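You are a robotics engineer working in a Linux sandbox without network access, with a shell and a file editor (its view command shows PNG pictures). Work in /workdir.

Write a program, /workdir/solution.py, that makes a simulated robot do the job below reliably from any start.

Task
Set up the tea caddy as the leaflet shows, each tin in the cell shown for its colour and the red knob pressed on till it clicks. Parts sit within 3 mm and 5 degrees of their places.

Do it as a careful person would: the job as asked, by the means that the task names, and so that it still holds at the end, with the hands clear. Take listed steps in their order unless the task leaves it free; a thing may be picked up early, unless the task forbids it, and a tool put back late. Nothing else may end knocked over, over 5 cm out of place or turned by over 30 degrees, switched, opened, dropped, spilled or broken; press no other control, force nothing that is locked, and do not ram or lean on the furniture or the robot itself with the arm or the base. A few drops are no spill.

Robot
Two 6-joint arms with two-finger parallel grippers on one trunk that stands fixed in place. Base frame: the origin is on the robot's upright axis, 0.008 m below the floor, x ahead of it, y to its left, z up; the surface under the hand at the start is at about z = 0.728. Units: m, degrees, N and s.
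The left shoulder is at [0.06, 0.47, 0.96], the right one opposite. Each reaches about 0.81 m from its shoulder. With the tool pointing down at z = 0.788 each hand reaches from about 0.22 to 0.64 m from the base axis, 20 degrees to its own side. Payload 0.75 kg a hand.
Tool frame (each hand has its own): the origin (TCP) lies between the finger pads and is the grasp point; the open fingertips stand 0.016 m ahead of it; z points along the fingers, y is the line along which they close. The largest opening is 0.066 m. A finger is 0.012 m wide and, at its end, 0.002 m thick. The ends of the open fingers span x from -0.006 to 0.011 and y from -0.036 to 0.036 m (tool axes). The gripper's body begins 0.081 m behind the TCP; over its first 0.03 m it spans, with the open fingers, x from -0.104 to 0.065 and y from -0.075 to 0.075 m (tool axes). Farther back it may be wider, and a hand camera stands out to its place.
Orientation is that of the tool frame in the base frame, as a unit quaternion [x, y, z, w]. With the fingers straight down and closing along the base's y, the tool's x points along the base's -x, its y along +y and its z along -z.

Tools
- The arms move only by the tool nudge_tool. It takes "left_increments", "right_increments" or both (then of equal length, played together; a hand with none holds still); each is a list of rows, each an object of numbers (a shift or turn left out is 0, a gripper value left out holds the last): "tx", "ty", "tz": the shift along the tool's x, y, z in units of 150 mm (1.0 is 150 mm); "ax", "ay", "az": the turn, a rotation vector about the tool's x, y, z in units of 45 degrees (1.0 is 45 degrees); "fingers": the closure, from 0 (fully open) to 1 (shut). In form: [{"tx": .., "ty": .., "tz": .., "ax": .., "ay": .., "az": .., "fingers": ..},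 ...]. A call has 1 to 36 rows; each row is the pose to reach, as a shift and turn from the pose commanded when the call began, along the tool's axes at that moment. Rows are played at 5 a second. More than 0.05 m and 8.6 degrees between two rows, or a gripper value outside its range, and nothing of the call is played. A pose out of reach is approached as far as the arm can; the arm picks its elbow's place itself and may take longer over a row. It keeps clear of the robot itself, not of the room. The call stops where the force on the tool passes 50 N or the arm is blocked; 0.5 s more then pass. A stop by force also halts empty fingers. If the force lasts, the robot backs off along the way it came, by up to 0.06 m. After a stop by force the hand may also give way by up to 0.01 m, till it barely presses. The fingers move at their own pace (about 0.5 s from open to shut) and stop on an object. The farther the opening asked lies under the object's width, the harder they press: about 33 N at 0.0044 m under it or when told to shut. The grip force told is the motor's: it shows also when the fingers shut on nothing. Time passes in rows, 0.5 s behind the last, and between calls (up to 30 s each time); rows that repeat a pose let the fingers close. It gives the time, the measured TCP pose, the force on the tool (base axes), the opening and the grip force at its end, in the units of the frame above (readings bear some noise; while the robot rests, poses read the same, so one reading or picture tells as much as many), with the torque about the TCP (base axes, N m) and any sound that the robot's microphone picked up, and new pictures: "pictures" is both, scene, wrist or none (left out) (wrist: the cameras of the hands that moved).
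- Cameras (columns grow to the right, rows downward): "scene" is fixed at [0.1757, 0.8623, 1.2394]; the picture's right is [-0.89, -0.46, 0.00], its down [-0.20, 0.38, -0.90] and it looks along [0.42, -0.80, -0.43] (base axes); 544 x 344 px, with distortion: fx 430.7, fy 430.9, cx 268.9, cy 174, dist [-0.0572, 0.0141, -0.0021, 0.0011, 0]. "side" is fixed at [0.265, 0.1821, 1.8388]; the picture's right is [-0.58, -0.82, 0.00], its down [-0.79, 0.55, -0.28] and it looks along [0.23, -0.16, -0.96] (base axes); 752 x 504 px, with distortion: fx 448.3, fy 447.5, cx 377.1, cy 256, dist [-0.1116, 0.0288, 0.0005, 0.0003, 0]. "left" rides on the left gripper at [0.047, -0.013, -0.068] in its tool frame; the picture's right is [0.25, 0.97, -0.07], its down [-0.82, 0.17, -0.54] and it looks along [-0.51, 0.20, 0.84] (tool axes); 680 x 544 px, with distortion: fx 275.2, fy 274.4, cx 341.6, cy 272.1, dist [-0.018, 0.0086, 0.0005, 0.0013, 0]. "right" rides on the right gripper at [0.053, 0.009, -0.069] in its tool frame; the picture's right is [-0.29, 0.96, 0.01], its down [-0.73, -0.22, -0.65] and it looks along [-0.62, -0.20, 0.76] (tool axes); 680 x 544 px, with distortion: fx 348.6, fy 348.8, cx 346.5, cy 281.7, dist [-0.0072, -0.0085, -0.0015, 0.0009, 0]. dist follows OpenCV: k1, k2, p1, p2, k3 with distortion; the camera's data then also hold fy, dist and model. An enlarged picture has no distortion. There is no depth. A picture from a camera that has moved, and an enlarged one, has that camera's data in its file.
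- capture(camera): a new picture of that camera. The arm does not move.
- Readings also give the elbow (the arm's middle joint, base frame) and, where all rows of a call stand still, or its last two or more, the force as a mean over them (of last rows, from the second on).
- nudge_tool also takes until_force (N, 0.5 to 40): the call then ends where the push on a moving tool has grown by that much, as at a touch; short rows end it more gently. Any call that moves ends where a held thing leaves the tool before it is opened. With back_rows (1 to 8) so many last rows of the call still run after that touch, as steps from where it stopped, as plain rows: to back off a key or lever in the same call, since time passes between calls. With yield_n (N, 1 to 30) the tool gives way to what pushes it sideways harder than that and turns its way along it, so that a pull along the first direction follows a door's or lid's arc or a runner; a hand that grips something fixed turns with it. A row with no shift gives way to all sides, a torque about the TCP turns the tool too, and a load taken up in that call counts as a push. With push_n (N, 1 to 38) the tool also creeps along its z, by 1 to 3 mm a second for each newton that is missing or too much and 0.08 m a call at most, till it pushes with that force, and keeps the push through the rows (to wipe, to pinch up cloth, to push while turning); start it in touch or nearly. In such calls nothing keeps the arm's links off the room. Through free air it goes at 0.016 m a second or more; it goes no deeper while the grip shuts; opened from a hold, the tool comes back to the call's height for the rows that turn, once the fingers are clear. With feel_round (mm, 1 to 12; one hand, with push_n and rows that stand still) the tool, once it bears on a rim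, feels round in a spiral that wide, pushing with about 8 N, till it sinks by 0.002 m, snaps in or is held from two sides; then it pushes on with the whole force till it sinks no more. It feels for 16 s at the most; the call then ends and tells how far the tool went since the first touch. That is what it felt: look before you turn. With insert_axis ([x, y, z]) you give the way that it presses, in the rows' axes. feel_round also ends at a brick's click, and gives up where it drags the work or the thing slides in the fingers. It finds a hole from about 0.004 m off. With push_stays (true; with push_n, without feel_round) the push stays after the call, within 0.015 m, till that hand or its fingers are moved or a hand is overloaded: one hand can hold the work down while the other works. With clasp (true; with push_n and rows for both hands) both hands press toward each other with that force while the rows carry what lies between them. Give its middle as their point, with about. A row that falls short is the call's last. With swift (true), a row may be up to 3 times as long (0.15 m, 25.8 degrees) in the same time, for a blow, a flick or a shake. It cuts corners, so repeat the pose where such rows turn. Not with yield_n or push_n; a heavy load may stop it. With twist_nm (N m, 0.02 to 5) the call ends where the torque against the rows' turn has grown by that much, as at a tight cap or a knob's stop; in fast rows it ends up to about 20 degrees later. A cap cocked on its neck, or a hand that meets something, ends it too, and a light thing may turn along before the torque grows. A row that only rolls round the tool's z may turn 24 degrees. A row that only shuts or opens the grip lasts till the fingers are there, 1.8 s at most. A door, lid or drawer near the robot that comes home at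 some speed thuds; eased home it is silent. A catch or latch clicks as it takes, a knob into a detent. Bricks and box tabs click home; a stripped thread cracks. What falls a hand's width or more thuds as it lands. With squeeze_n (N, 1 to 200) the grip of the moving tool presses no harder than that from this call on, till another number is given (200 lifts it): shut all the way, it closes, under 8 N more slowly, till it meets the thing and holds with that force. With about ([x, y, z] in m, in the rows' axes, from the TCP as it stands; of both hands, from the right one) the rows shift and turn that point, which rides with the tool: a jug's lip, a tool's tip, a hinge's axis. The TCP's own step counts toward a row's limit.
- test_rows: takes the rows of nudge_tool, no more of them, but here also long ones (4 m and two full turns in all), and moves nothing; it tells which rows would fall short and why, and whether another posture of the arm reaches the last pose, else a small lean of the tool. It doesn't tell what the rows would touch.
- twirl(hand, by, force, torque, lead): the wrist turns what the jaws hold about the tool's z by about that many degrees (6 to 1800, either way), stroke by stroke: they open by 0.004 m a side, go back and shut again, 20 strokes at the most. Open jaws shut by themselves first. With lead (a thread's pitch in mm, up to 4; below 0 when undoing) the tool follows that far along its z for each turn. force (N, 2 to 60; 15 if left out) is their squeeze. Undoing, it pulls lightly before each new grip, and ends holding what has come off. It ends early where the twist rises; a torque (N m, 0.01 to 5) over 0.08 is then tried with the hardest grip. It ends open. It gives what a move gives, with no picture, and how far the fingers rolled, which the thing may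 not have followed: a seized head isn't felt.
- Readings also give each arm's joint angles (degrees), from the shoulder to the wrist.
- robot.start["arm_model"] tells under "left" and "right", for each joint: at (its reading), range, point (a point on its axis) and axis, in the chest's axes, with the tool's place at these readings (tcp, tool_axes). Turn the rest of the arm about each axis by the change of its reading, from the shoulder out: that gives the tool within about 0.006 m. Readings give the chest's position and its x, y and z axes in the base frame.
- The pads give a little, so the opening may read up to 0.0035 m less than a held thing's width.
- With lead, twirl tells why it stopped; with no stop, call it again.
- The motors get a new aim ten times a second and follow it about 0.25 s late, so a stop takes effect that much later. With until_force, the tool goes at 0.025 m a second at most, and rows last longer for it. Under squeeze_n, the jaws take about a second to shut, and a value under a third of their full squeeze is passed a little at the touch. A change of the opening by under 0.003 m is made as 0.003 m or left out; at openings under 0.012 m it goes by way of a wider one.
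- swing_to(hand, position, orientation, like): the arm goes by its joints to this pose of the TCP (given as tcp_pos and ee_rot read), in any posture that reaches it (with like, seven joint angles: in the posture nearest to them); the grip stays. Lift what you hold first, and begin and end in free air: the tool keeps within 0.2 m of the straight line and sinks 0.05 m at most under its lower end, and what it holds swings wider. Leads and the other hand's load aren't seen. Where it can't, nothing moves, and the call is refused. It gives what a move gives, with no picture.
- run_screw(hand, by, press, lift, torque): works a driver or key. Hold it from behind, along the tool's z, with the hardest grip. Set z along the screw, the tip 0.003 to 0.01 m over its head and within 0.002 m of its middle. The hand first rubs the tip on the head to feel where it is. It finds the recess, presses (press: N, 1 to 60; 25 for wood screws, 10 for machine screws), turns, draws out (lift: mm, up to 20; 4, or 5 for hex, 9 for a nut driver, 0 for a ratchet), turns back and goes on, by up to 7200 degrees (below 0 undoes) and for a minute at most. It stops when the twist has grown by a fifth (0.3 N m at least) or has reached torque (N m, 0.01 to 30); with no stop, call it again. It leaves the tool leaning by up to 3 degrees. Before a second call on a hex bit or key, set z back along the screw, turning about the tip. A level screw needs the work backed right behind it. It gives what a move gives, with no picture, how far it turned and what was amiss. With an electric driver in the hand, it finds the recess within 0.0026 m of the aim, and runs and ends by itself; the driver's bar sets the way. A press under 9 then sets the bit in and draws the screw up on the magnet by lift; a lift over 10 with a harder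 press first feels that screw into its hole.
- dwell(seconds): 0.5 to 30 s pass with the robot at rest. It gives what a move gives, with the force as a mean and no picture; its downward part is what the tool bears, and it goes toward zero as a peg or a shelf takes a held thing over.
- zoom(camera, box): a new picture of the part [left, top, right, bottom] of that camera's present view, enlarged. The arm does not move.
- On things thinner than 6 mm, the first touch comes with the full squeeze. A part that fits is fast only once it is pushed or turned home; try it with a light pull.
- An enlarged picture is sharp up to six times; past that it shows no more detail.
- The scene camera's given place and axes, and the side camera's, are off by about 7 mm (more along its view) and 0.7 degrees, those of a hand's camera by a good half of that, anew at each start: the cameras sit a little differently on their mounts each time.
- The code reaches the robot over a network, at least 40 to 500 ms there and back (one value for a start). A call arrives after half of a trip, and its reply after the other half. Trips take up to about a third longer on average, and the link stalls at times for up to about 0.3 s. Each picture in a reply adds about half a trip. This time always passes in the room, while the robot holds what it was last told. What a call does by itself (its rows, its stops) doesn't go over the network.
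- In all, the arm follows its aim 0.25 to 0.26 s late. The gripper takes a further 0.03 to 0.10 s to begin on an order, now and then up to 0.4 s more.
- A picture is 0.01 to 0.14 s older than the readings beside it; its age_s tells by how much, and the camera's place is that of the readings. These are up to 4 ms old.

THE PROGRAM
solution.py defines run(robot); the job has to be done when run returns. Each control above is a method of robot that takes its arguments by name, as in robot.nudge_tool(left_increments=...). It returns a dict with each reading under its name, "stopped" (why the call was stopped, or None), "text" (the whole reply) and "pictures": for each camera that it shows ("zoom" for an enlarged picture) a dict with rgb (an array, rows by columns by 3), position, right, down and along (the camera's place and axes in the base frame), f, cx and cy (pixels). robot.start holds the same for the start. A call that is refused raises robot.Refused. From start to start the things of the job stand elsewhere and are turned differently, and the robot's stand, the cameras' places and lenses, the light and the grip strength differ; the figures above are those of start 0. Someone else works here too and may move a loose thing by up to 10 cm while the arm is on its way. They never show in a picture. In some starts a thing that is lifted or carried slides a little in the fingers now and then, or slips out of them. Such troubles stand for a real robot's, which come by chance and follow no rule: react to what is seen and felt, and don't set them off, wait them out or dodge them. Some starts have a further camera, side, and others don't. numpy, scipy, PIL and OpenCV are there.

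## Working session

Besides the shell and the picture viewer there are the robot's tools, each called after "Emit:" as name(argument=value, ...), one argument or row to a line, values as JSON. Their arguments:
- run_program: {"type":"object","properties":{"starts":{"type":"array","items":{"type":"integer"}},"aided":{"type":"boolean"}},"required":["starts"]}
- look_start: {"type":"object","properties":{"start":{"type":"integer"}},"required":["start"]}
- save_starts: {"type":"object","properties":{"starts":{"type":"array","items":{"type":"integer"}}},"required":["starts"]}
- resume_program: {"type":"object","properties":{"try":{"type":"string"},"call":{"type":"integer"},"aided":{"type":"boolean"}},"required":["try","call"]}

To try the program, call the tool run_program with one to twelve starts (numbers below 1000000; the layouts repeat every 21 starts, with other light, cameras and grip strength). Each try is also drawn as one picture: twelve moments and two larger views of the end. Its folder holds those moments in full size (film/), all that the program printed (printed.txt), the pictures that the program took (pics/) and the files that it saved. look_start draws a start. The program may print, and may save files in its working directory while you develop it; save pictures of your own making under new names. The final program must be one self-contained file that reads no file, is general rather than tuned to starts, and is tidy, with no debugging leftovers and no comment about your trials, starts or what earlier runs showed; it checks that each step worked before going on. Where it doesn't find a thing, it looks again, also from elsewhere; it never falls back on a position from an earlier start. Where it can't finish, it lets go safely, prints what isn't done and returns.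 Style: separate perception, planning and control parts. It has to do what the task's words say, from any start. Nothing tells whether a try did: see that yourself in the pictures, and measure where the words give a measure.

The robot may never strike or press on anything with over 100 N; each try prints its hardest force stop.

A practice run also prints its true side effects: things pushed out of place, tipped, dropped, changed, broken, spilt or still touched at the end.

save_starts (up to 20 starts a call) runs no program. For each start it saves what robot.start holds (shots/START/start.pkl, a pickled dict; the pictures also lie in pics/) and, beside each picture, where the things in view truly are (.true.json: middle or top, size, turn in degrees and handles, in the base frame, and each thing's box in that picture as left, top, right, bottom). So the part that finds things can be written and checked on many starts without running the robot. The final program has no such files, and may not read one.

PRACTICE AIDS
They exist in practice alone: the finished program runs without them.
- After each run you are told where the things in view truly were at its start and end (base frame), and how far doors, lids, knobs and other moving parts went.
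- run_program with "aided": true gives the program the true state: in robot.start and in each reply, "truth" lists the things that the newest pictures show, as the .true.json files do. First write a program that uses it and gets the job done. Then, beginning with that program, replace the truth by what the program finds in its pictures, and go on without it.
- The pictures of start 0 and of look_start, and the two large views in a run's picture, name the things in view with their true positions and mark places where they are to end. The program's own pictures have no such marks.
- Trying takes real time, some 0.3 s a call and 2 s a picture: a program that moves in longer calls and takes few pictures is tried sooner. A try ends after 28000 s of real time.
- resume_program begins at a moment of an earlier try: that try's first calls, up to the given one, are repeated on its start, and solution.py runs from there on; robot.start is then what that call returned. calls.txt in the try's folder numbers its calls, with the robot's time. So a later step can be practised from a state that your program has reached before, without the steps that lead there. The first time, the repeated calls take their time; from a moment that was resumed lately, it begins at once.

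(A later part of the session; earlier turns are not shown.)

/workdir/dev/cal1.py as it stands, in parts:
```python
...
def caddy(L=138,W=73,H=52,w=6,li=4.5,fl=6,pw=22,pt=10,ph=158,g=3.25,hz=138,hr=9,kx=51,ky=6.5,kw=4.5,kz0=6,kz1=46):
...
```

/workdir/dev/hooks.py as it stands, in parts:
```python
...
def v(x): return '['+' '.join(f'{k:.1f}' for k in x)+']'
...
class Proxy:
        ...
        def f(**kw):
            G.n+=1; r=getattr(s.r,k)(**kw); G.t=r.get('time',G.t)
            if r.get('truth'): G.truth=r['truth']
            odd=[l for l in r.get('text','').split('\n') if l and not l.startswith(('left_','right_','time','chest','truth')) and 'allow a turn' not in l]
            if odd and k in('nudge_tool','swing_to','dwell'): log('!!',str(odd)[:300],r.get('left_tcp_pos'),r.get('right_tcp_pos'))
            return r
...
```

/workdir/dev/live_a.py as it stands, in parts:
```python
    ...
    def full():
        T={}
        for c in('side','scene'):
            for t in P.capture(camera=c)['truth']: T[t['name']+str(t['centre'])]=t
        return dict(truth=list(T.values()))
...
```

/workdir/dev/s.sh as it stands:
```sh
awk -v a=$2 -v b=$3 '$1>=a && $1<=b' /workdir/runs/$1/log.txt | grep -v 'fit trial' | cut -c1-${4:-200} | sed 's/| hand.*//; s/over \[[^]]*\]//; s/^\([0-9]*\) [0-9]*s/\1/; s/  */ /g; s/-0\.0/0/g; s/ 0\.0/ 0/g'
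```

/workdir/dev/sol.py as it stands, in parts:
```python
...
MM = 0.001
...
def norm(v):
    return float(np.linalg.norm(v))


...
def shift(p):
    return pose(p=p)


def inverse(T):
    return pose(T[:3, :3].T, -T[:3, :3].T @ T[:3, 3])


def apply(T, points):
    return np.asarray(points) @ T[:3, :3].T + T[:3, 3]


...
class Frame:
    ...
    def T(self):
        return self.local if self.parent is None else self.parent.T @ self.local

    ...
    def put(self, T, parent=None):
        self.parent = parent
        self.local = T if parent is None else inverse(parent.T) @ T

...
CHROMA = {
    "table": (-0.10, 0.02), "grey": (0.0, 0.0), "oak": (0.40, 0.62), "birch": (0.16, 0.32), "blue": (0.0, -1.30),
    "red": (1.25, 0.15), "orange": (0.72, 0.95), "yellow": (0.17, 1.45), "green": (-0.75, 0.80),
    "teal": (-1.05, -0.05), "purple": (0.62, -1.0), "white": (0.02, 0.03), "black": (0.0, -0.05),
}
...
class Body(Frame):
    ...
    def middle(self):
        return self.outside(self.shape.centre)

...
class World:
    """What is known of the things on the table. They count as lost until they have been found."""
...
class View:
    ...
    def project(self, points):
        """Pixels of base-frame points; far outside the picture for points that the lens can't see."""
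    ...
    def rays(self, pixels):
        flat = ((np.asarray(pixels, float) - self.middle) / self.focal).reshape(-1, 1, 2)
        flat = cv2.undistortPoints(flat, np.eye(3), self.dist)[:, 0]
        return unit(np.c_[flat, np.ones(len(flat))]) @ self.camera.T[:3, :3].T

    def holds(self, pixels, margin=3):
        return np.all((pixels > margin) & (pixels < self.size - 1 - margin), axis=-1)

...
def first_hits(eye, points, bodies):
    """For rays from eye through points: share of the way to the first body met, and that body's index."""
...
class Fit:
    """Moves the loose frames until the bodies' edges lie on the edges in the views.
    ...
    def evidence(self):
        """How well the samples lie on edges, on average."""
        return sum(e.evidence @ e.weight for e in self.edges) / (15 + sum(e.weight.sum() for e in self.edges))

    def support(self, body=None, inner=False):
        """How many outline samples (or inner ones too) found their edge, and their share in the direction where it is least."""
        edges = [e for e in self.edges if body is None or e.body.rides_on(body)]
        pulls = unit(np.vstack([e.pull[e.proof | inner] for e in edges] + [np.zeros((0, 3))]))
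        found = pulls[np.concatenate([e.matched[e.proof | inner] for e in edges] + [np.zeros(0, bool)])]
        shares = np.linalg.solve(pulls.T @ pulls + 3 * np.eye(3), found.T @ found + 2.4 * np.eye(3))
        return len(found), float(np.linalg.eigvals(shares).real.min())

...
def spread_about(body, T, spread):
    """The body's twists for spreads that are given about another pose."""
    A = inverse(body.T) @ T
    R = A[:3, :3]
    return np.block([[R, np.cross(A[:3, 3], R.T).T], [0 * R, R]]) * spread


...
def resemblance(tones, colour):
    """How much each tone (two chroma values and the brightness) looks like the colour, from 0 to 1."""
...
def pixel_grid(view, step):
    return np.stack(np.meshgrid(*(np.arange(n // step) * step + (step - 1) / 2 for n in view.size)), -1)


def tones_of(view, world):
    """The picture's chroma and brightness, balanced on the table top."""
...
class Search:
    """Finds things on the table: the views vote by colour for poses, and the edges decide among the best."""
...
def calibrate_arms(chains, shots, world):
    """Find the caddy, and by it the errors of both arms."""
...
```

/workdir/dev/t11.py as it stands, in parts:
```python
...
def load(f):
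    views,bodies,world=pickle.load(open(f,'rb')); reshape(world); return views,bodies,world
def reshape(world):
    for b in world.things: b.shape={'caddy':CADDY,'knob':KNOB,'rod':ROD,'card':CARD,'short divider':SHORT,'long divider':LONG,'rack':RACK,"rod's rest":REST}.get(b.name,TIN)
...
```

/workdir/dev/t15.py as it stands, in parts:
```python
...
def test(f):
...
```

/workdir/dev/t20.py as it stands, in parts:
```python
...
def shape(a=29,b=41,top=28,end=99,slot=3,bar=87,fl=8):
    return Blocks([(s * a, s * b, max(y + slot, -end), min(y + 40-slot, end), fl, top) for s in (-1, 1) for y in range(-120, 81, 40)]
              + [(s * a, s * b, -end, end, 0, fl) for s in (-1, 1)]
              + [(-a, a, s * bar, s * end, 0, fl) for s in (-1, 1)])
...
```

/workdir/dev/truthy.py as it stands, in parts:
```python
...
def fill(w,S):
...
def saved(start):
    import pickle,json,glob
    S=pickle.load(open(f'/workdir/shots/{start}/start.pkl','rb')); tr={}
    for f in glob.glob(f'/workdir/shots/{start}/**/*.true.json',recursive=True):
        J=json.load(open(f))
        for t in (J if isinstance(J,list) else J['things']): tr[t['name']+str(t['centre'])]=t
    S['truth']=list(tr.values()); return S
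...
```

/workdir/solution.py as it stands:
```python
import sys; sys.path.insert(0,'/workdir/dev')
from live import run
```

```bash
cd /workdir && cp bak/solution_036.py solution.py && cp dev/plan.json dev/plan042.json
bash dev/s.sh 042_start275 30 72 130 | grep -v "travel" | head -50; ls runs/042_start275 | grep -v "^fit\|^ck" | tr '\n' ' '; cat dev/t15.py; cat dev/hooks.py | head -60
```

```text
34 found rack [549.3 403.1 720.7] [0.1 0 -105.0]
34 found rod [439.5 -121.0 746.3] [-66.9 70.9 66.8]
34 found red tin [535.4 -169.2 722.3] [0 0 0]
34 found yellow tin [445.2 -344.4 723.1] [0 0 0]
34 found green tin [577.7 -379.7 722.6] [0 0 0]
34 found teal tin [731.4 -228.2 721.6] [0 0 0]
34 found purple tin [636.3 -159.3 721.7] [0 0 0]
34 found white tin [443.0 -259.1 722.3] [0 0 0]
34 found black tin [562.8 -258.4 722.0] [0 0 0]
34 found knob [419.2 -189.2 721.2] [0 0 0]
34 found rod's rest [450.1 50.2 721.1] [0.0 0 86.7]
34 PRINT 34 Trouble: the orange tin isn't found. survey
34 RECOVER
34 SURVEY
68 found orange tin [635.5 60.4 728.8] [0.0 0.3 -106.1]
69 CHECKPOINT 1
69 CARRY caddy
71 fit size_up | caddy 86 0.84 [0.4 -1.1 0.1 0 -0.1 -0.1] 
71 settle 0 [-1.2 -0.9 2.1] [-0.2 0.3 -0.1]
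72 . settle l 11 [634.8 179.0 855.9] w 33.9 F [-5.6 2.8 0.8]
72 settle 1 [0.9 0.2 0.7] [0.3 0 -0.2]
calls.txt dump_0365.pkl dump_0375.pkl dump_0398.pkl dump_0409.pkl dump_0541.pkl film film.png loc_0068.jpg loc_0068.pkl loc_0121.jpg loc_0121.pkl loc_0273.jpg loc_0273.pkl loc_0372.jpg loc_0372.pkl loc_0384.jpg loc_0384.pkl loc_0396.jpg loc_0396.pkl loc_0407.jpg loc_0407.pkl loc_0418.jpg loc_0418.pkl loc_0426.jpg loc_0426.pkl loc_0433.jpg loc_0433.pkl loc_0453.jpg loc_0453.pkl loc_0539.jpg loc_0539.pkl log.txt pics printed.txt shots.pkl solution.py world.pkl import sys,pickle,time; from truthy import *
def v(x): return '['+' '.join(f'{k:.1f}' for k in x)+']'
U=spreads(1,1)
_m=Search.merit; M=[]
def mm(s,b,T,sp):
    r=_m(s,b,T,sp); M.append((b.name,r,T[2,2])); return r
Search.merit=mm
def test(f):
    M.clear()
    shots=pickle.load(open(f,'rb'))[0]; st=int(f.split('start')[-1].split('/')[0]) if 'runs' in f else int(f.split('/')[-1][:-4]); tw=fill(World(),saved(st%21))
    t0=time.time(); chains=list({s.limb.chain.name:s.limb.chain for s in shots}.values())
    for c in chains: c.offsets=c.sag=np.zeros(6)
    w=World(); calibrate_arms(chains,shots,w); print('##',st,v(difference(tw.caddy.T,w.caddy.T)/U),'%.3f %.3f'%(w.scale,tw.scale),'%.1fs'%(time.time()-t0),end=' ')
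    find_lost(Search([s.view for s in shots],w),w); A=tw.caddy.T@inverse(w.caddy.T)
    for b in w.things[1:]:
        e=min(norm(apply(A,b.p)-t.p) for t in tw.things if t.name==b.name)/MM
        if b.lost or e>5: print(b.name,'LOST' if b.lost else '%.0f'%e,end='; ')
    print('%.1fs'%(time.time()-t0),end=' ')
    print(' '.join(n[:2]+':'+'/'.join('%d'%(100*r) for k,r,z in M if k==n) for n in dict.fromkeys(m[0] for m in M))); return shots,w
    R=[read_leaflet(s.view,w) for s in shots]; print({''.join(c[0] for c in r):R.count(r) for r in R if r},'%.1fs'%(time.time()-t0))
    return shots,w
if __name__=='__main__':
  for st in sys.argv[1:]: test(st)
import sys,pickle,glob,time,traceback,functools
import sol; from truthy import *
sys.path.insert(0,'/workdir'); from mont import mont
np.set_printoptions(suppress=True,linewidth=200,precision=1)
_l=open('/workdir/dev/lib.py').read(); exec(_l[_l.index('def draw'):])
class G: forces=[]; n=0; t=0; log=None; truth=None; pics=True; dump=False; job=None
def log(*a): print(f'{G.n} {G.t:.0f}s',*a,file=G.log,flush=True)
def v(x): return '['+' '.join(f'{k:.1f}' for k in x)+']'
U=spreads(1,1)
class Proxy:
    def __init__(s,r): s.r=r; s.start=r.start; s.Refused=r.Refused
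    def __getattr__(s,k):
        if k.startswith('__'): raise AttributeError(k)
        def f(**kw):
            G.n+=1; r=getattr(s.r,k)(**kw); G.t=r.get('time',G.t)
            if r.get('truth'): G.truth=r['truth']
            odd=[l for l in r.get('text','').split('\n') if l and not l.startswith(('left_','right_','time','chest','truth')) and 'allow a turn' not in l]
            if odd and k in('nudge_tool','swing_to','dwell'): log('!!',str(odd)[:300],r.get('left_tcp_pos'),r.get('right_tcp_pos'))
            return r
        return f
    def __reduce__(s): return (int,())
def wrapm(cls,name,after=None,before=None):
    f=getattr(cls,name)
    @functools.wraps(f)
    def g(self,*a,**k):
        c=before(self,*a,**k) if before else None
        r=f(self,*a,**k)
        if after: after(self,r,c,*a,**k)
        return r
    setattr(cls,name,g)
def a_play(rig,r,c,aims,widths=None,**k):
    who=[f.name for f in traceback.extract_stack()[:-2] if f.name not in('g','follow')][-1]
    for a in aims: log('   .',who,a.name[0],len(aims[a]),v(a.tool.p/MM),'over',v((a.chain.forward(a.aim)-a.chain.forward(a.neutral(a.q)))[:3,3]/MM),'w',round(a.width/MM,1),'F',v(rig.reply[a.name+'_force']))
wrapm(Rig,'play',a_play)
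def a_settle(rig,r,n,arm,goal,within=0,points=PINCH,*a,**k): log('  settle',G.n-n,v(np.reshape(apply(arm.tool.T,points)-apply(goal,points),(-1,3)).mean(0)/MM),v(difference(goal,arm.tool.T)[3:]/DEG))
wrapm(Rig,'settle',a_settle,lambda *a,**k:G.n)
def a_feed(rig,r,n,arm,goal,way,point=PINCH,*a,**k): log('  feed',G.n-n,v((apply(arm.tool.T,point)-apply(goal,point))/MM))
wrapm(Rig,'feed',a_feed,lambda *a,**k:G.n)
def a_fit(eyes,fit,c,views,loose,*a,**k):
    who=[f.name for f in traceback.extract_stack()[:-2] if f.name not in('g','track')][-1]
    log('  fit',who,*[f'| {f.name} {"%d %.2f"%fit.support(f) if f in loose else ""} {v(difference(s,f.local)/U)}' for f,s in zip(fit.frames,fit.starts)])
    if G.dump or G.pics and min(fit.support(b)[1] for b in loose)<.4 and who!='find_in_hand': pickle.dump((views,list(loose),eyes.world),open(f'dump_{G.n:04d}.pkl','wb'))
    if G.pics: mont([draw(x,fit) for x in views],min(len(views),3),f'fit_{G.n:04d}.jpg')
wrapm(Eyes,'fit',a_fit)
def announce(name):
    def before(job,*a,**k): log(name.upper(),*[x.name for x in a if hasattr(x,'name')])
    wrapm(Job,name,None,before)
def checkpoint(job,step):
    pickle.dump((job,step,G.n),open(f'ck_{G.t:.1f}_{G.n}.pkl','wb')); log('CHECKPOINT',step)
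def begin(robot):
    G.log=open('log.txt','w'); P=Proxy(robot); step=0
    if type(robot).__name__=='Mock': G.job=robot.job; G.job.rig.robot=P; G.n=0; return P,G.job,1
    if robot.start.get('time',1)>0:
        for f in sorted(glob.glob(f'/workdir/runs/*/ck_{robot.start["time"]:.1f}_*.pkl'))[::-1]:
            job,step,G.n=pickle.load(open(f,'rb'))
            if norm(np.subtract(job.rig.reply['left_tcp_pos'],robot.start['left_tcp_pos']))<.002: break
        [a.__dict__.setdefault('taken',None) for a in job.arms]; job.rig.robot=job.eyes.robot=P; job.world.trunk.shape=TRUNK
        for b in job.world.things:
            b.shape={'caddy':CADDY,'knob':KNOB,'rod':ROD,'card':CARD,'short divider':SHORT,'long divider':LONG,'rack':RACK,"rod's rest":REST}.get(b.name,TIN)
    else: job=Job(P)
```

```bash
cd /workdir && cat src/e_vision.py src/g_tracking.py
```

```text
# =============================================================================
# Perception: pictures, and fitting the shapes' edges to them
# =============================================================================

GLOSS = {TIN: 0.15, CARD: 0.25, RACK: 0.4}   # what an edge of the wrong colours still counts on these shapes


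def camera_pose(picture):
    u, _, v = np.linalg.svd(np.array([picture["right"], picture["down"], picture["along"]]).T)
    return pose(u @ v, picture["position"])


def chroma(rgb):
    log = np.log(np.asarray(rgb, np.float32) + 6)
    return log[..., :2] - log[..., 1:]


class View:
    """A picture, its lens and the frame of the camera that took it."""

    def __init__(self, picture, camera, masks=()):
        self.rgb, self.camera, self.masks = np.ascontiguousarray(picture["rgb"]), camera, list(masks)
        self.focal = np.array([picture["f"], picture.get("fy", picture["f"])])
        self.middle = np.array([picture["cx"], picture["cy"]]) - 0.5
        self.dist = np.array(picture.get("dist", np.zeros(5)), float)
        self.size = np.array(self.rgb.shape[1::-1])

    def project(self, points):
        """Pixels of base-frame points; far outside the picture for points that the lens can't see."""
        q = apply(inverse(self.camera.T), points)
        x, y = np.moveaxis(q[..., :2] / np.maximum(q[..., 2:], 1e-4), -1, 0)
        k1, k2, p1, p2, k3 = self.dist
        r = x * x + y * y
        bent = r < 4
        gain = 1 + bent * r * (k1 + r * (k2 + r * k3))
        return np.stack([x * gain + bent * (2 * p1 * x * y + p2 * (r + 2 * x * x)),
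                         y * gain + bent * (p1 * (r + 2 * y * y) + 2 * p2 * x * y)], -1) * self.focal + self.middle

    def rays(self, pixels):
        flat = ((np.asarray(pixels, float) - self.middle) / self.focal).reshape(-1, 1, 2)
        flat = cv2.undistortPoints(flat, np.eye(3), self.dist)[:, 0]
        return unit(np.c_[flat, np.ones(len(flat))]) @ self.camera.T[:3, :3].T

    def holds(self, pixels, margin=3):
        return np.all((pixels > margin) & (pixels < self.size - 1 - margin), axis=-1)

    def colours(self, pixels):
        """The picture's colours at an array of pixels with two leading axes."""
        return cv2.remap(self.rgb, pixels.astype(np.float32), None, cv2.INTER_LINEAR, borderMode=cv2.BORDER_REPLICATE)


def first_hits(eye, points, bodies):
    """For rays from eye through points: share of the way to the first body met, and that body's index."""
    nearest, index = np.full(len(points), np.inf), np.full(len(points), -1)
    directions = unit(points - eye)
    for k, body in enumerate(bodies):
        to_centre = body.middle - eye
        near = np.flatnonzero(to_centre @ to_centre - np.maximum(directions @ to_centre, 0) ** 2
                              < (body.shape.radius * body.scale) ** 2)
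        if len(near):
            local_eye = body.inside(eye)
            t = body.shape.hit(local_eye, body.inside(points[near]) - local_eye)
            closer = t < nearest[near]
            nearest[near[closer]], index[near[closer]] = t[closer], k
    return nearest, index


def over_table(points):
    return (np.abs(points[..., :2] - (0.56, 0)) < (0.39, 0.72)).all(-1)


def meets_table(eye, rays):
    """Which rays end on the table top, and not somewhere in the room."""
    return over_table(eye + rays * (eye[2] - TABLE_GUESS) / np.maximum(-rays[:, 2:], 1e-6))


class Edges:
    """The edge samples of one body that one view should show, and the colour step expected at each."""

    def __init__(self, view, body, scene):
        self.view, self.body = view, body
        eye, R = view.camera.p, body.T[:3, :3]
        samples = np.vstack([body.shape.paint, body.shape.edge_samples(body.inside(eye))])
        points, out = body.outside(samples[:, 0]), samples[:, 2] @ R.T
        pixels = view.project(points)
        across = np.linalg.norm(np.cross(samples[:, 1] @ R.T, unit(points - eye)), axis=1)
        keep = np.flatnonzero(view.holds(pixels, 4) & (across > 0.3))
        travelled = np.cumsum(np.minimum(np.linalg.norm(np.diff(pixels[keep], axis=0, prepend=0), axis=1), 7)) // 7
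        keep = keep[np.diff(travelled, prepend=-1) > 0]
        scene = list(scene) + view.masks
        keep = keep[first_hits(eye, points[keep] + 0.2 * MM * out[keep], scene)[0] > 1]
        samples, points, out = samples[keep], points[keep], out[keep]
        aside = unit(np.cross(samples[:, 1] @ R.T, points - eye))
        aside *= np.where((aside * out).sum(1) < 0, -1, 1)[:, None]
        pixel = np.linalg.norm(points - eye, axis=1, keepdims=True) / view.focal[0]
        behind = first_hits(eye, points + 2.5 * pixel * aside, scene)[1]
        behind[keep < len(body.shape.paint)] = -2
        palette = [b.colour for b in scene] + ["white", "table"]
        self.step = np.array(CHROMA[body.colour]) - np.array([CHROMA[colour] for colour in palette])[behind]
        self.darker = (body.colour in DARK_COLOURS) - np.isin(palette, DARK_COLOURS).astype(int)[behind]
        self.outline = (np.linalg.norm(self.step, axis=1) > 0.1) | (self.darker != 0) | (body.shape is RACK)
        unforeseen = np.array([b.shape is TRUNK for b in scene] + [False, True])[behind] & ~meets_table(eye, points - eye)
        shaded = body.shape is KNOB and body.parent is not None
        self.leniency = np.where(unforeseen, 0.5, GLOSS.get(body.shape, 0.15 * shaded))
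        if body.shape is TIN and R[2, 2] > 0.7:   # its side mirrors the table, so only its lid counts as outline
            self.outline &= samples[:, 0, 2] > (TIN_HEIGHT - 2) * MM
        self.proof = self.outline & ~unforeseen
        self.local, self.along, self.aside = samples[:, 0], samples[:, 1], aside @ R
        telltale = (behind == -2) | (body.shape is KNOB) & (np.linalg.norm(self.local[:, :2], axis=1) < 11 * MM)
        self.weight = np.where(telltale, 4, 1)   # band and bore tell which end is up

    def __len__(self):
        return len(self.local)

    def place(self):
        """Project the samples; `pull` is how a point's movement shifts its edge in the picture."""
        view, R = self.view, self.body.T[:3, :3]
        self.points = self.body.outside(self.local)
        self.pixels = view.project(self.points)
        slopes = np.stack([view.project(self.points + 1e-5 * d) - self.pixels for d in np.eye(3)], -1) / 1e-5
        self.tangent = unit(np.einsum("nij,nj->ni", slopes, self.along @ R.T))
        self.normal = self.tangent[:, ::-1] * (1, -1)
        self.pull = np.einsum("ni,nij->nj", self.normal, slopes)
        flip = np.where((self.pull * (self.aside @ R.T)).sum(1) < 0, -1, 1)[:, None]
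        self.normal, self.pull = self.normal * flip, self.pull * flip

    def candidates(self, reach, count=5):
        """Offsets (px along the normal) and weights of the likeliest picture edges near each sample."""
        offsets = np.arange(-reach - 3, reach + 4)
        line = self.pixels[:, None] + offsets[:, None] * self.normal[:, None]
        profile = np.mean([self.view.colours(line + a * self.tangent[:, None]) for a in (-3, -1.5, 0, 1.5, 3)],
                          axis=0, dtype=np.float32)
        change = profile[:, 4:-2] - profile[:, 2:-4]
        light = change.mean(2)
        slope = np.sqrt(light ** 2 + 2 * ((change - light[..., None]) ** 2).sum(2))
        inner, outer = (profile[:, :-6] + profile[:, 1:-5]) / 2, (profile[:, 6:] + profile[:, 5:-1]) / 2
        contrast = slope / ((inner + outer).mean(2) / 2 + 25)
        expected = self.step[:, None]
        size = np.linalg.norm(expected, axis=2)
        found = chroma(inner) - chroma(outer)
        share = np.clip((found * expected).sum(2) / (size ** 2 + 1e-6), 0.7, 1.2)
        misfit = np.linalg.norm(found - share[..., None] * expected, axis=2) / (0.16 + 0.12 * size)
        rise = self.darker[:, None] * np.log((outer.max(2) + 6) / (inner.max(2) + 6))
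        likeness = np.exp(-misfit ** 2 / 2) * np.where(self.darker[:, None] == 0, 1, np.clip(rise / 0.4, 0, 1))
        weight = contrast ** 2 / (contrast ** 2 + 0.1 ** 2) * np.maximum(likeness, self.leniency[:, None])
        before, after = np.roll(slope, 1, 1), np.roll(slope, -1, 1)
        weight *= (slope >= before) & (slope > after) & self.view.holds(line[:, 3:-3])
        weight[:, [0, -1]] = 0
        where = offsets[3:-3] + np.clip((before - after) / (2 * np.minimum(before + after - 2 * slope, -1e-6)), -1, 1)
        best = np.argsort(-weight, axis=1)[:, :count]
        return np.take_along_axis(where, best, 1), np.take_along_axis(weight, best, 1)


class Fit:
    """Moves the loose frames until the bodies' edges lie on the edges in the views.

    sights are pairs of a view and a body. loose maps a frame to how far it may be off: six spreads (shift, turn, in its own axes)
    or a matrix whose columns are independent twists.
    """

    def __init__(self, sights, scene, loose, rounds=(1.0, 0.35, 0.08)):
        self.frames = list(loose)
        self.spreads = [np.diag(s) if np.ndim(s) == 1 else s for s in loose.values()]
        self.starts = [f.local.copy() for f in self.frames]
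        self.cuts = np.cumsum([0] + [s.shape[1] for s in self.spreads])
        self.state = np.zeros(self.cuts[-1])
        self.covariance = np.eye(len(self.state))
        self.edges = []
        for width in rounds:
            self.edges = [e for e in (Edges(v, b, scene) for v, b in sights) if len(e)]
            if self.edges:
                self._settle(width)

    def _jacobian(self, edges):
        columns = []
        for frame, spread in zip(self.frames, self.spreads):
            sign = int(edges.body.rides_on(frame)) - int(edges.view.camera.rides_on(frame))
            T = frame.T
            moment = np.cross(edges.points - T[:3, 3], edges.pull)
            columns.append(sign * np.c_[edges.pull @ T[:3, :3], moment @ T[:3, :3]] @ spread)
        return np.hstack(columns)

    def _settle(self, width):
        """Softly assign picture edges to samples, ever more narrowly, and solve for the state."""
        parts = []
        for edges in self.edges:
            edges.place()
            J = self._jacobian(edges)
            blur = np.clip(width * np.linalg.norm(J, axis=1), 1.2, 30)
            parts.append((J, blur, *edges.candidates(int(2.2 * np.percentile(blur, 80)) + 2), edges.outline))
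        J, blur, offsets, weights, outline = (np.concatenate(p) for p in zip(*parts))
        start = self.state.copy()
        for narrowing in np.geomspace(1, 0.2, 10):
            sigma = np.maximum(blur * narrowing, 0.8)
            gaps = offsets - (J @ (self.state - start))[:, None]
            belief = weights * np.exp(-0.5 * (gaps / sigma[:, None]) ** 2)
            total = belief.sum(1)
            aim = (belief * offsets).sum(1) / (total + 1e-9)
            trust = total / (total + 0.15) * np.where(outline, 1, 0.6 / sigma) / (2.5 + 0.5 * sigma ** 2)
            information = J.T @ (J * trust[:, None]) + np.eye(len(start))
            self.state = np.linalg.solve(information, J.T @ (trust * (aim + J @ start)))
        self.covariance = np.linalg.inv(information)
        gaps = offsets - (J @ (self.state - start))[:, None]
        matched = ((np.abs(gaps) < 1.6) & (weights > 0.08)).any(1)
        evidence = np.log1p((weights * np.exp(-gaps ** 2 / 2)).sum(1) / 0.15)
        ends = np.cumsum([len(e) for e in self.edges])[:-1]
        for edges, found, weight in zip(self.edges, np.split(matched, ends), np.split(evidence, ends)):
            edges.matched, edges.evidence = found, weight
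        self._write(self.state)

    def _write(self, state):
        for k, frame in enumerate(self.frames):
            frame.local = self.starts[k] @ twist(self.spreads[k] @ state[self.cuts[k]:self.cuts[k + 1]])

    def undo(self):
        self._write(0 * self.state)

    def redo(self):
        self._write(self.state)

    def evidence(self):
        """How well the samples lie on edges, on average."""
        return sum(e.evidence @ e.weight for e in self.edges) / (15 + sum(e.weight.sum() for e in self.edges))

    def support(self, body=None, inner=False):
        """How many outline samples (or inner ones too) found their edge, and their share in the direction where it is least."""
        edges = [e for e in self.edges if body is None or e.body.rides_on(body)]
        pulls = unit(np.vstack([e.pull[e.proof | inner] for e in edges] + [np.zeros((0, 3))]))
        found = pulls[np.concatenate([e.matched[e.proof | inner] for e in edges] + [np.zeros(0, bool)])]
        shares = np.linalg.solve(pulls.T @ pulls + 3 * np.eye(3), found.T @ found + 2.4 * np.eye(3))
        return len(found), float(np.linalg.eigvals(shares).real.min())

    def confidence(self, body):
        """The body's support, by all of its edges where too little of its outline shows."""
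        count, share = self.support(body, sum(e.proof.sum() for e in self.edges if e.body.rides_on(body)) < 16)
        return share * (count >= 8)


def spread_about(body, T, spread):
    """The body's twists for spreads that are given about another pose."""
    A = inverse(body.T) @ T
    R = A[:3, :3]
    return np.block([[R, np.cross(A[:3, 3], R.T).T], [0 * R, R]]) * spread


class Unseen(Trouble):
    """A thing isn't where it was thought to be."""

    def __init__(self, body):
        super().__init__(f"the {body.name} isn't where it was expected")
        self.body = body


class Eyes:
    """Takes pictures with the hand cameras and keeps the world's poses up to date."""

    def __init__(self, robot, world, arms):
        self.robot, self.world, self.arms = robot, world, arms

    def _other(self, arm):
        return self.arms[arm is self.arms[0]]

    def shot(self, arm):
        return Shot(self.robot.capture(camera=arm.name)["pictures"][arm.name], arm, self._other(arm))

    def views(self, arm, focus=None):
        """The arm's present view, and an enlargement around the focus points if that shows more."""
        masks = arm.fingers + self._other(arm).bodies
        views = [View(self.robot.capture(camera=arm.name)["pictures"][arm.name], arm.camera, masks)]
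        if focus is not None:
            pixels, size = views[0].project(focus), views[0].size
            half = size / 2 * max(np.max((np.ptp(pixels, axis=0) + 50) / size), 0.25)
            if half[0] < 0.33 * size[0] and views[0].holds(pixels).any():
                middle = np.clip((pixels.min(0) + pixels.max(0)) / 2, half, size - half)
                box = [int(v) for v in np.r_[middle - half, middle + half]]
                views.append(View(self.robot.zoom(camera=arm.name, box=box)["pictures"]["zoom"], arm.camera, masks))
        return views

    def fit(self, views, loose, rounds=(1.0, 0.5, 0.2, 0.06)):
        """Fit the loose bodies with the dividers that stand in them, and trim the poses of the hands that look."""
        bodies = [*loose, *(b for b in self.world.known if b.shape in (SHORT, LONG) and b.parent in loose and b not in loose)]
        looking = [arm for arm in self.arms if any(view.camera is arm.camera for view in views)]
        hands = {arm.tool: spreads(1.0, 0.3) for arm in looking}
        return Fit(list(itertools.product(views, bodies)), [*self.world.known, self.world.trunk], {**loose, **hands}, rounds)

    def track(self, views, loose, optional=(), least=0.4):
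        """Update the loose bodies from the views; all but the optional ones have to show."""
        expected, best, most = {body: body.local for body in loose}, None, -1
        for wider in (1, 3):
            fit = self.fit(views, {body: wider * spread for body, spread in loose.items()})
            fit.undo()
            shares = {body: fit.confidence(body) for body in loose if body not in optional}
            if min(shares.values(), default=1) > most + 0.1 * (most >= least):
                best, most, weakest = fit, min(shares.values(), default=1), min(shares, key=shares.get, default=None)
            if most > 0.7:
                break
        if most < least:
            raise Unseen(weakest)
        best.redo()
        for arm in self.arms:
            arm.adopt_trim()
        for body, local in expected.items():
            if body.parent and np.abs(apply(local, body.shape.vertices) - apply(body.local, body.shape.vertices)).max() > 2 * MM:
                self.prefer(views, body, local, 0.25 * loose[body])

    def evidence_for(self, views, part, local, spread, rounds=(1, 0.4)):
        """How well the part fits the views from this pose on, and the pose that it ends in."""
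        before, part.local = part.local, local
        fit = Fit([(view, part) for view in views], [*self.world.known, self.world.trunk], {part: spread(part)}, rounds)
        found, part.local = part.local, before
        return fit.evidence(), found

    def prefer(self, views, part, local, spread):
        """A wide search may end on a neighbouring edge; take this other pose if it fits the views better."""
        options = [self.evidence_for(views, part, start, lambda _: spread) for start in (part.local, local)]
        part.local = max(options, key=lambda option: option[0])[1]

    def lies_otherwise(self, views, part):
        """Try all the ways in which a tin or the knob can rest where it is; tell whether another one fits better."""
        def weigh(T, spread):
            evidence, T = self.evidence_for(views, part, T, lambda b: spread_about(b, shift(b.middle), spread), (1, 0.5, 0.15))
            return evidence * plausibility(T), T

        spot = shift((*part.middle[:2], self.world.table))
        ([standing], spread), (lying, lying_spread) = stances_of(part)
        options = [weigh(spot @ T, spread) for T in (standing, part.flipped(standing))]
        most, best = max(options + [weigh(spot @ T, lying_spread) for T in lying], key=lambda option: option[0])
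        otherwise = best[:3, 2] @ part.T[:3, 2] < 0.95 and most > max(1.1 * weigh(part.T, spread)[0], CLEARLY)
        part.put(best if otherwise else part.T)
        return otherwise

    def gone(self, views, bodies, update=False):
        """Those of the bodies that these views should show, but don't."""
        missing = []
        for body in bodies:
            middle = shift(body.middle)
            turns = (0.1, 0.1, 0) if body.shape in (TIN, KNOB) else (0.1, 0.1, 2)
            fit = Fit(list(itertools.product(views, self.world.group(body))), [*self.world.known, self.world.trunk],
                      {body: spread_about(body, middle, spreads((4, 4, 0.7), turns))})
            if sum(edges.proof.sum() for edges in fit.edges) > 14 and fit.support()[1] < 0.33:
                missing.append(body)
            if not update or body in missing:
                fit.undo()
        return missing

    def find_in_hand(self, arm, views, spread):
        """Search for a part that has slid or swivelled since it was taken; only a clearly better pose is adopted."""
        def trial(local):
            part.local = local
            fit = self.fit(views, {part: 2 * spread})
            found = part.local
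            fit.undo()
            return fit, found

        part, before = arm.held, arm.held.local
        options = [(1.2 * trial(before)[0].evidence(), before)]
        for angle, drop in itertools.product(range(-60, 61, 12), (0, 8, 16)):
            slip = shift(PINCH - drop * MM * arm.tool.T[2, :3]) @ pose(turn(Y * angle * DEG)) @ shift(-PINCH)
            fit, found = trial(slip @ arm.taken)
            options.append((fit.evidence() * (fit.confidence(part) > 0.45), found))
        part.local = max(options, key=lambda option: option[0])[1]
```

```bash
cd /workdir/dev && cat > t70.py <<'E'
from hooks import *
import t15
_m=t15._m
def mm(s,b,T,sp):
    if b.name=='orange tin':
        group=[b]; b.put(T)
        fit = Fit(list(itertools.product(s.views, group)), [x for x in s.world.things if not x.lost or x in group],{b: spread_about(b, shift(b.middle), sp)}, (1, 0.6, 0.3, 0.1))
        print(v(apply(T,b.shape.centre)/MM),'->',v(b.middle/MM),'%.1f'%b.T[2,2],'%d %.2f'%fit.support(),'%.2f'%fit.evidence(),[(len(e),int(e.proof.sum())) for e in fit.edges][:8] if b.middle[0]>.72 else '')
    return _m(s,b,T,sp)
Search.merit=mm
shots,w=t15.test('../runs/042_start275/shots.pkl')
b=w.tins['orange']; b.put(shift((.752,-.345,w.table)))
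ims=[]
for s in shots:
    p=s.view.project(b.middle)
    if s.view.holds(p,20):
        im=cv2.getRectSubPix(s.view.rgb,(110,110),tuple(map(float,p))); ims.append(cv2.resize(im,(220,220),interpolation=cv2.INTER_CUBIC))
ims=ims[-6:]
cv2.imwrite('../v/a.png',np.hstack(ims)[...,::-1])
E
python3 t70.py
```

```text
## 275 [-4.0 1.7 -1.6 0.0 0.0 0.9] 1.017 1.015 5.0s [636.0 102.0 765.2] -> [638.3 104.3 767.2] 1.0 69 0.24 0.22 
[636.0 102.0 766.7] -> [636.0 104.4 767.0] -1.0 65 0.12 0.16 
[612.0 30.0 765.2] -> [618.3 31.9 765.7] 1.0 76 0.23 0.20 
[612.0 30.0 766.7] -> [614.6 29.4 766.3] -1.0 66 0.12 0.11 
[588.0 -48.0 765.2] -> [591.5 -56.9 765.9] 1.0 53 0.13 0.23 
[588.0 -48.0 766.7] -> [590.7 -55.4 765.9] -1.0 59 0.10 0.15 
[624.0 72.0 765.2] -> [630.2 72.0 766.1] 1.0 72 0.22 0.20 
[624.0 72.0 766.7] -> [626.5 72.8 766.2] -1.0 51 0.09 0.14 
[624.0 162.0 765.2] -> [629.0 161.4 765.8] 1.0 22 0.22 0.20 
[624.0 162.0 766.7] -> [626.0 162.3 765.7] -1.0 55 0.15 0.20 
[600.0 -12.0 765.2] -> [604.4 -17.9 765.6] 1.0 82 0.27 0.18 
[600.0 -12.0 766.7] -> [603.0 -16.1 765.8] -1.0 56 0.07 0.12 
[648.7 137.8 745.6] -> [646.9 141.8 745.6] 0.0 44 0.10 0.16 
[647.3 138.2 745.6] -> [654.6 144.0 745.6] -0.0 19 0.11 0.15 
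[611.8 -60.7 745.6] -> [611.6 -60.1 745.5] 0.0 57 0.06 0.14 
[612.2 -59.3 745.6] -> [610.0 -65.2 745.6] -0.0 72 0.13 0.24 
[666.0 114.8 745.6] -> [666.7 120.7 745.6] -0.0 60 0.14 0.14 
[666.0 113.2 745.6] -> [669.0 117.7 745.6] 0.0 36 0.13 0.15 
[587.3 -77.6 745.6] -> [592.6 -85.5 745.7] -0.0 57 0.25 0.23 
[588.7 -78.4 745.6] -> [591.9 -81.8 745.7] -0.0 26 0.08 0.16 
[612.8 150.0 745.6] -> [607.1 147.9 745.5] -0.0 21 0.08 0.13 
[611.2 150.0 745.6] -> [607.2 147.5 745.5] 0.0 29 0.09 0.11 
[552.8 -72.0 745.6] -> [548.7 -75.3 745.6] -0.0 42 0.10 0.16 
[551.2 -72.0 745.6] -> [543.6 -72.6 745.4] 0.0 40 0.11 0.15 
[0.0 0.0 43.8] -> [0.5 0.0 44.5] 1.0 0 0.15 0.02 
[657.4 123.9 773.1] -> [656.7 127.9 774.1] 1.0 26 0.20 0.18 
[639.0 60.4 773.1] -> [637.8 62.0 773.4] 1.0 61 0.29 0.19 
[620.7 -3.2 773.1] -> [621.8 -3.4 774.3] 1.0 50 0.21 0.17 
[602.3 -66.7 773.1] -> [604.4 -66.9 773.5] 1.0 28 0.17 0.21 
[593.8 142.3 773.1] -> [593.8 144.5 773.6] 1.0 22 0.13 0.14 
[575.5 78.7 773.1] -> [575.7 78.1 774.3] 1.0 42 0.09 0.11 
[557.1 15.2 773.1] -> [555.4 14.0 774.1] 1.0 35 0.09 0.08 
[538.8 -48.4 773.1] -> [538.2 -46.9 773.7] 1.0 47 0.10 0.14 
[0.0 0.0 45.3] -> [0.9 0.2 44.5] -1.0 0 0.06 0.02 
[657.4 123.9 774.6] -> [657.1 127.7 774.5] -1.0 66 0.14 0.15 
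[639.0 60.4 774.6] -> [640.5 61.5 773.8] -1.0 62 0.10 0.13 
[620.7 -3.2 774.6] -> [621.8 -3.6 773.9] -1.0 60 0.11 0.13 
[602.3 -66.7 774.6] -> [602.8 -68.4 774.0] -1.0 74 0.15 0.18 
[593.8 142.3 774.6] -> [591.6 147.8 774.1] -1.0 47 0.13 0.18 
[575.5 78.7 774.6] -> [574.6 77.9 774.1] -1.0 40 0.05 0.09 
[557.1 15.2 774.6] -> [554.2 13.1 773.9] -1.0 45 0.05 0.09 
[538.8 -48.4 774.6] -> [536.6 -49.3 773.6] -1.0 61 0.15 0.17 
[654.8 97.8 766.4] -> [661.2 105.4 766.1] -0.1 116 0.15 0.25 
[651.3 86.6 766.3] -> [654.1 91.6 770.6] 0.2 149 0.20 0.29 
[650.1 77.9 766.6] -> [651.6 78.9 769.3] -0.3 104 0.12 0.21 
[654.7 96.3 766.4] -> [661.1 106.6 766.3] 0.1 124 0.19 0.33 
[651.5 88.1 766.5] -> [651.4 88.2 773.0] -0.2 124 0.10 0.23 
[650.1 76.4 766.2] -> [651.6 79.7 769.5] 0.4 130 0.21 0.24 
orange tin LOST; 34.6s 
```

View /workdir/v/a.png

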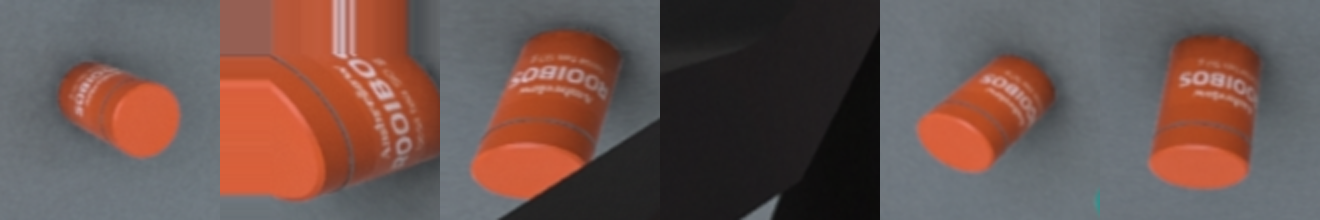

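```bash
cd /workdir/dev && grep -n "CHROMA =" -A6 ../src/*.py; cat truthy.py | head -40; cat > t71.py <<'E'
from hooks import *
from multiprocessing import Pool
def one(f):
    try: shots=pickle.load(open(f,'rb'))[0]
    except Exception: return None
    st=int(f.split('start')[-1].split('/')[0]); tw=fill(World(),saved(st%21))
    chains=list({s.limb.chain.name:s.limb.chain for s in shots}.values())
    for c in chains: c.offsets=c.sag=np.zeros(6)
    w=World()
    try: calibrate_arms(chains,shots,w)
    except Exception as e: return None
    A=w.caddy.T@inverse(tw.caddy.T)
    for b in [b for b in tw.things if b.parent is None]: b.put(A@b.T)
    out={}
    for s in shots:
        view=s.view; tones=tones_of(view,w); px=pixel_grid(view,3).reshape(-1,2)
        B=tw.things+view.masks+[tw.trunk]
        idx=first_hits(view.camera.p,view.camera.p+view.rays(px),B)[1].reshape(view.size[1]//3,-1)
        t=tones[1::3,1::3][:idx.shape[0],:idx.shape[1]]
        for k,b in enumerate(tw.things):
            m=cv2.erode((idx==k).astype(np.uint8),np.ones((3,3)))>0
            if m.sum()>8: out.setdefault(b.name,[]).append(t[m][::max(1,m.sum()//150)])
    return st,{k:np.vstack(x) for k,x in out.items()}
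if __name__=='__main__':
    F={f.split('start')[-1]:f for f in sorted(glob.glob('../runs/0[2-4]*/shots.pkl')) if int(f[8:11])>=28}
    R=[r for r in Pool(6).map(one,list(F.values())) if r]; pickle.dump(R,open('tones.pkl','wb')); print(len(R))
E
nproc; time OMP_NUM_THREADS=1 OPENBLAS_NUM_THREADS=1 python3 t71.py
```

```text
../src/b_shapes.py:8:CHROMA = {
../src/b_shapes.py-9-    "table": (-0.10, 0.02), "grey": (0.0, 0.0), "oak": (0.40, 0.62), "birch": (0.16, 0.32), "blue": (0.0, -1.30),
../src/b_shapes.py-10-    "red": (1.25, 0.15), "orange": (0.72, 0.95), "yellow": (0.17, 1.45), "green": (-0.75, 0.80),
../src/b_shapes.py-11-    "teal": (-1.05, -0.05), "purple": (0.62, -1.0), "white": (0.02, 0.03), "black": (0.0, -0.05),
../src/b_shapes.py-12-}
../src/b_shapes.py-13-DARK_COLOURS = ("grey", "black")
../src/b_shapes.py-14-TIN_COLOURS = ("red", "orange", "yellow", "green", "teal", "purple", "white", "black")
import sol; from sol import *
NAMES=dict(assam='red',rooibos='orange',chamomile='yellow',green='green',mint='teal',berry='purple',jasmine='white',chai='black')
def truth(r,n): return [t for t in r['truth'] if t['name']==n]
def tscale(S): return truth(S,'caddy handle')[0]['size'][2]/.329
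def tcaddy(S):
    t=truth(S,'tea caddy')[0]; return pose(turn(Z*t['yaw']*DEG),[*t['centre'][:2],t['foot_top_z'][0]])@shift([0,-.005,0])
def fill(w,S):
    s=w.caddy.scale=tscale(S); w.caddy.put(tcaddy(S)); w.measure(); shorts=list(w.shorts)
    for t in S['truth']:
        n=t['name']; T=pose(turn(Z*t['yaw']*DEG),[*t['centre'][:2],t['foot_top_z'][0]])
        if 'tin' in n: w.tins[NAMES[n.split()[0]]].put(T)
        if 'knob' in n: w.knob.put(T)
        if 'short' in n: shorts.pop().put(T)
        if 'long' in n: w.long.put(T); w.rack.put(T@shift([0,-.04*s,-.008*s]))
        if 'card' in n: w.card.put(T)
        if n=='caddy handle':
            a=(t['yaw']+90)%180+(0 if t['tilt']==90 else 7.5)
            w.rod.put(pose(turn(Z*a*DEG)@turn(Y*t['tilt']*DEG),t['centre'])@shift([0,0,-ROD_LENGTH/2*MM*s]))
            w.rest.put(pose(turn(Z*a*DEG),[*t['centre'][:2],w.table]))
    for b in w.plates: b.put(b.T,w.rack)
    for b in w.things: b.lost=False
    return w
def saved(start):
    import pickle,json,glob
    S=pickle.load(open(f'/workdir/shots/{start}/start.pkl','rb')); tr={}
    for f in glob.glob(f'/workdir/shots/{start}/**/*.true.json',recursive=True):
        J=json.load(open(f))
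        for t in (J if isinstance(J,list) else J['things']): tr[t['name']+str(t['centre'])]=t
    S['truth']=list(tr.values()); return S
def offline(start):
    S=saved(start); job=Job(type('R',(),dict(start=S))); fill(job.world,S); job.order='orange purple white black red green yellow teal'.split(); return job
2
85
real	4m25.256s
user	8m26.768s
sys	0m4.745s
```

```bash
cd /workdir/dev && cat > t72.py <<'E'
from hooks import *
R=pickle.load(open('tones.pkl','rb')); w=World(); col={b.name:b.colour for b in w.things}
im=np.full((640,640,3),255,np.uint8); P=lambda c:(int(290+c[0]*170),int(370-c[1]*170))
C=dict(oak=(150,100,40),birch=(200,180,120),blue=(0,0,255),red=(255,0,0),orange=(255,130,0),yellow=(210,210,0),green=(0,170,0),teal=(0,170,170),purple=(150,0,200),white=(190,190,190),black=(0,0,0),grey=(90,90,90))
for n,c in col.items():
    M=np.array([np.median(o[n],axis=0) for s,o in R if n in o]); L=sorted((float(resemblance(o[n],c).mean()),s) for s,o in R if n in o)
    print('%-14s'%n,CHROMA[c],'mean %.2f %.2f %.2f'%tuple(M.mean(0)),'sd %.2f %.2f %.2f'%tuple(M.std(0)),'like med %.2f worst'%L[len(L)//2][0],*['%.2f(%d)'%l for l in L[:4]])
    for m in M: cv2.circle(im,P(m),2,C[c],-1)
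    cv2.circle(im,P(CHROMA[c]),int(170*(0.07+0.16*norm(CHROMA[c]))),C[c],1)
cv2.imwrite('../v/a.png',im[...,::-1])
E
python3 t72.py
```

```text
caddy          (0.4, 0.62) mean 0.34 0.52 0.14 sd 0.03 0.09 0.10 like med 0.94 worst 0.66(158) 0.71(281) 0.75(241) 0.80(15)
rack           (0.0, 0.0) mean -0.02 -0.04 -0.92 sd 0.02 0.03 0.16 like med 0.60 worst 0.28(252) 0.28(122) 0.30(237) 0.39(281)
short divider  (0.16, 0.32) mean 0.14 0.25 -0.05 sd 0.03 0.04 0.12 like med 0.97 worst 0.83(241) 0.85(158) 0.85(281) 0.85(160)
long divider   (0.16, 0.32) mean 0.13 0.25 0.08 sd 0.02 0.04 0.10 like med 0.97 worst 0.84(160) 0.84(237) 0.85(158) 0.85(241)
card           (0.0, -1.3) mean -0.04 -0.89 -0.20 sd 0.05 0.11 0.12 like med 0.79 worst 0.59(286) 0.62(7) 0.64(111) 0.66(252)
rod            (0.4, 0.62) mean 0.29 0.47 0.35 sd 0.07 0.09 0.11 like med 0.96 worst 0.33(122) 0.39(269) 0.75(158) 0.77(163)
rod's rest     (0.0, 0.0) mean -0.05 -0.04 -0.56 sd 0.04 0.06 0.16 like med 0.40 worst 0.00(269) 0.00(122) 0.20(149) 0.23(128)
red tin        (1.25, 0.15) mean 0.91 0.06 0.05 sd 0.09 0.11 0.13 like med 0.83 worst 0.60(8) 0.62(269) 0.62(279) 0.64(275)
orange tin     (0.72, 0.95) mean 0.62 0.71 0.23 sd 0.05 0.17 0.13 like med 0.83 worst 0.62(269) 0.62(275) 0.64(264) 0.67(126)
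yellow tin     (0.17, 1.45) mean 0.18 1.20 0.22 sd 0.03 0.19 0.14 like med 0.95 worst 0.76(111) 0.86(286) 0.86(113) 0.86(158)
green tin      (-0.75, 0.8) mean -0.58 0.61 -0.18 sd 0.05 0.07 0.13 like med 0.90 worst 0.81(19) 0.84(122) 0.85(233) 0.86(137)
teal tin       (-1.05, -0.05) mean -0.97 -0.03 -0.03 sd 0.12 0.04 0.12 like med 0.93 worst 0.76(275) 0.80(162) 0.81(264) 0.84(266)
purple tin     (0.62, -1.0) mean 0.46 -0.73 -0.16 sd 0.05 0.06 0.14 like med 0.90 worst 0.83(254) 0.84(0) 0.84(119) 0.85(258)
white tin      (0.02, 0.03) mean 0.00 -0.00 0.25 sd 0.02 0.02 0.16 like med 0.57 worst 0.18(163) 0.29(286) 0.32(139) 0.34(122)
black tin      (0.0, -0.05) mean -0.03 -0.04 -0.87 sd 0.02 0.03 0.13 like med 0.71 worst 0.50(15) 0.54(266) 0.55(117) 0.56(119)
knob           (1.25, 0.15) mean 1.10 0.10 0.25 sd 0.09 0.19 0.10 like med 0.87 worst 0.19(158) 0.43(284) 0.44(3) 0.44(111)
```

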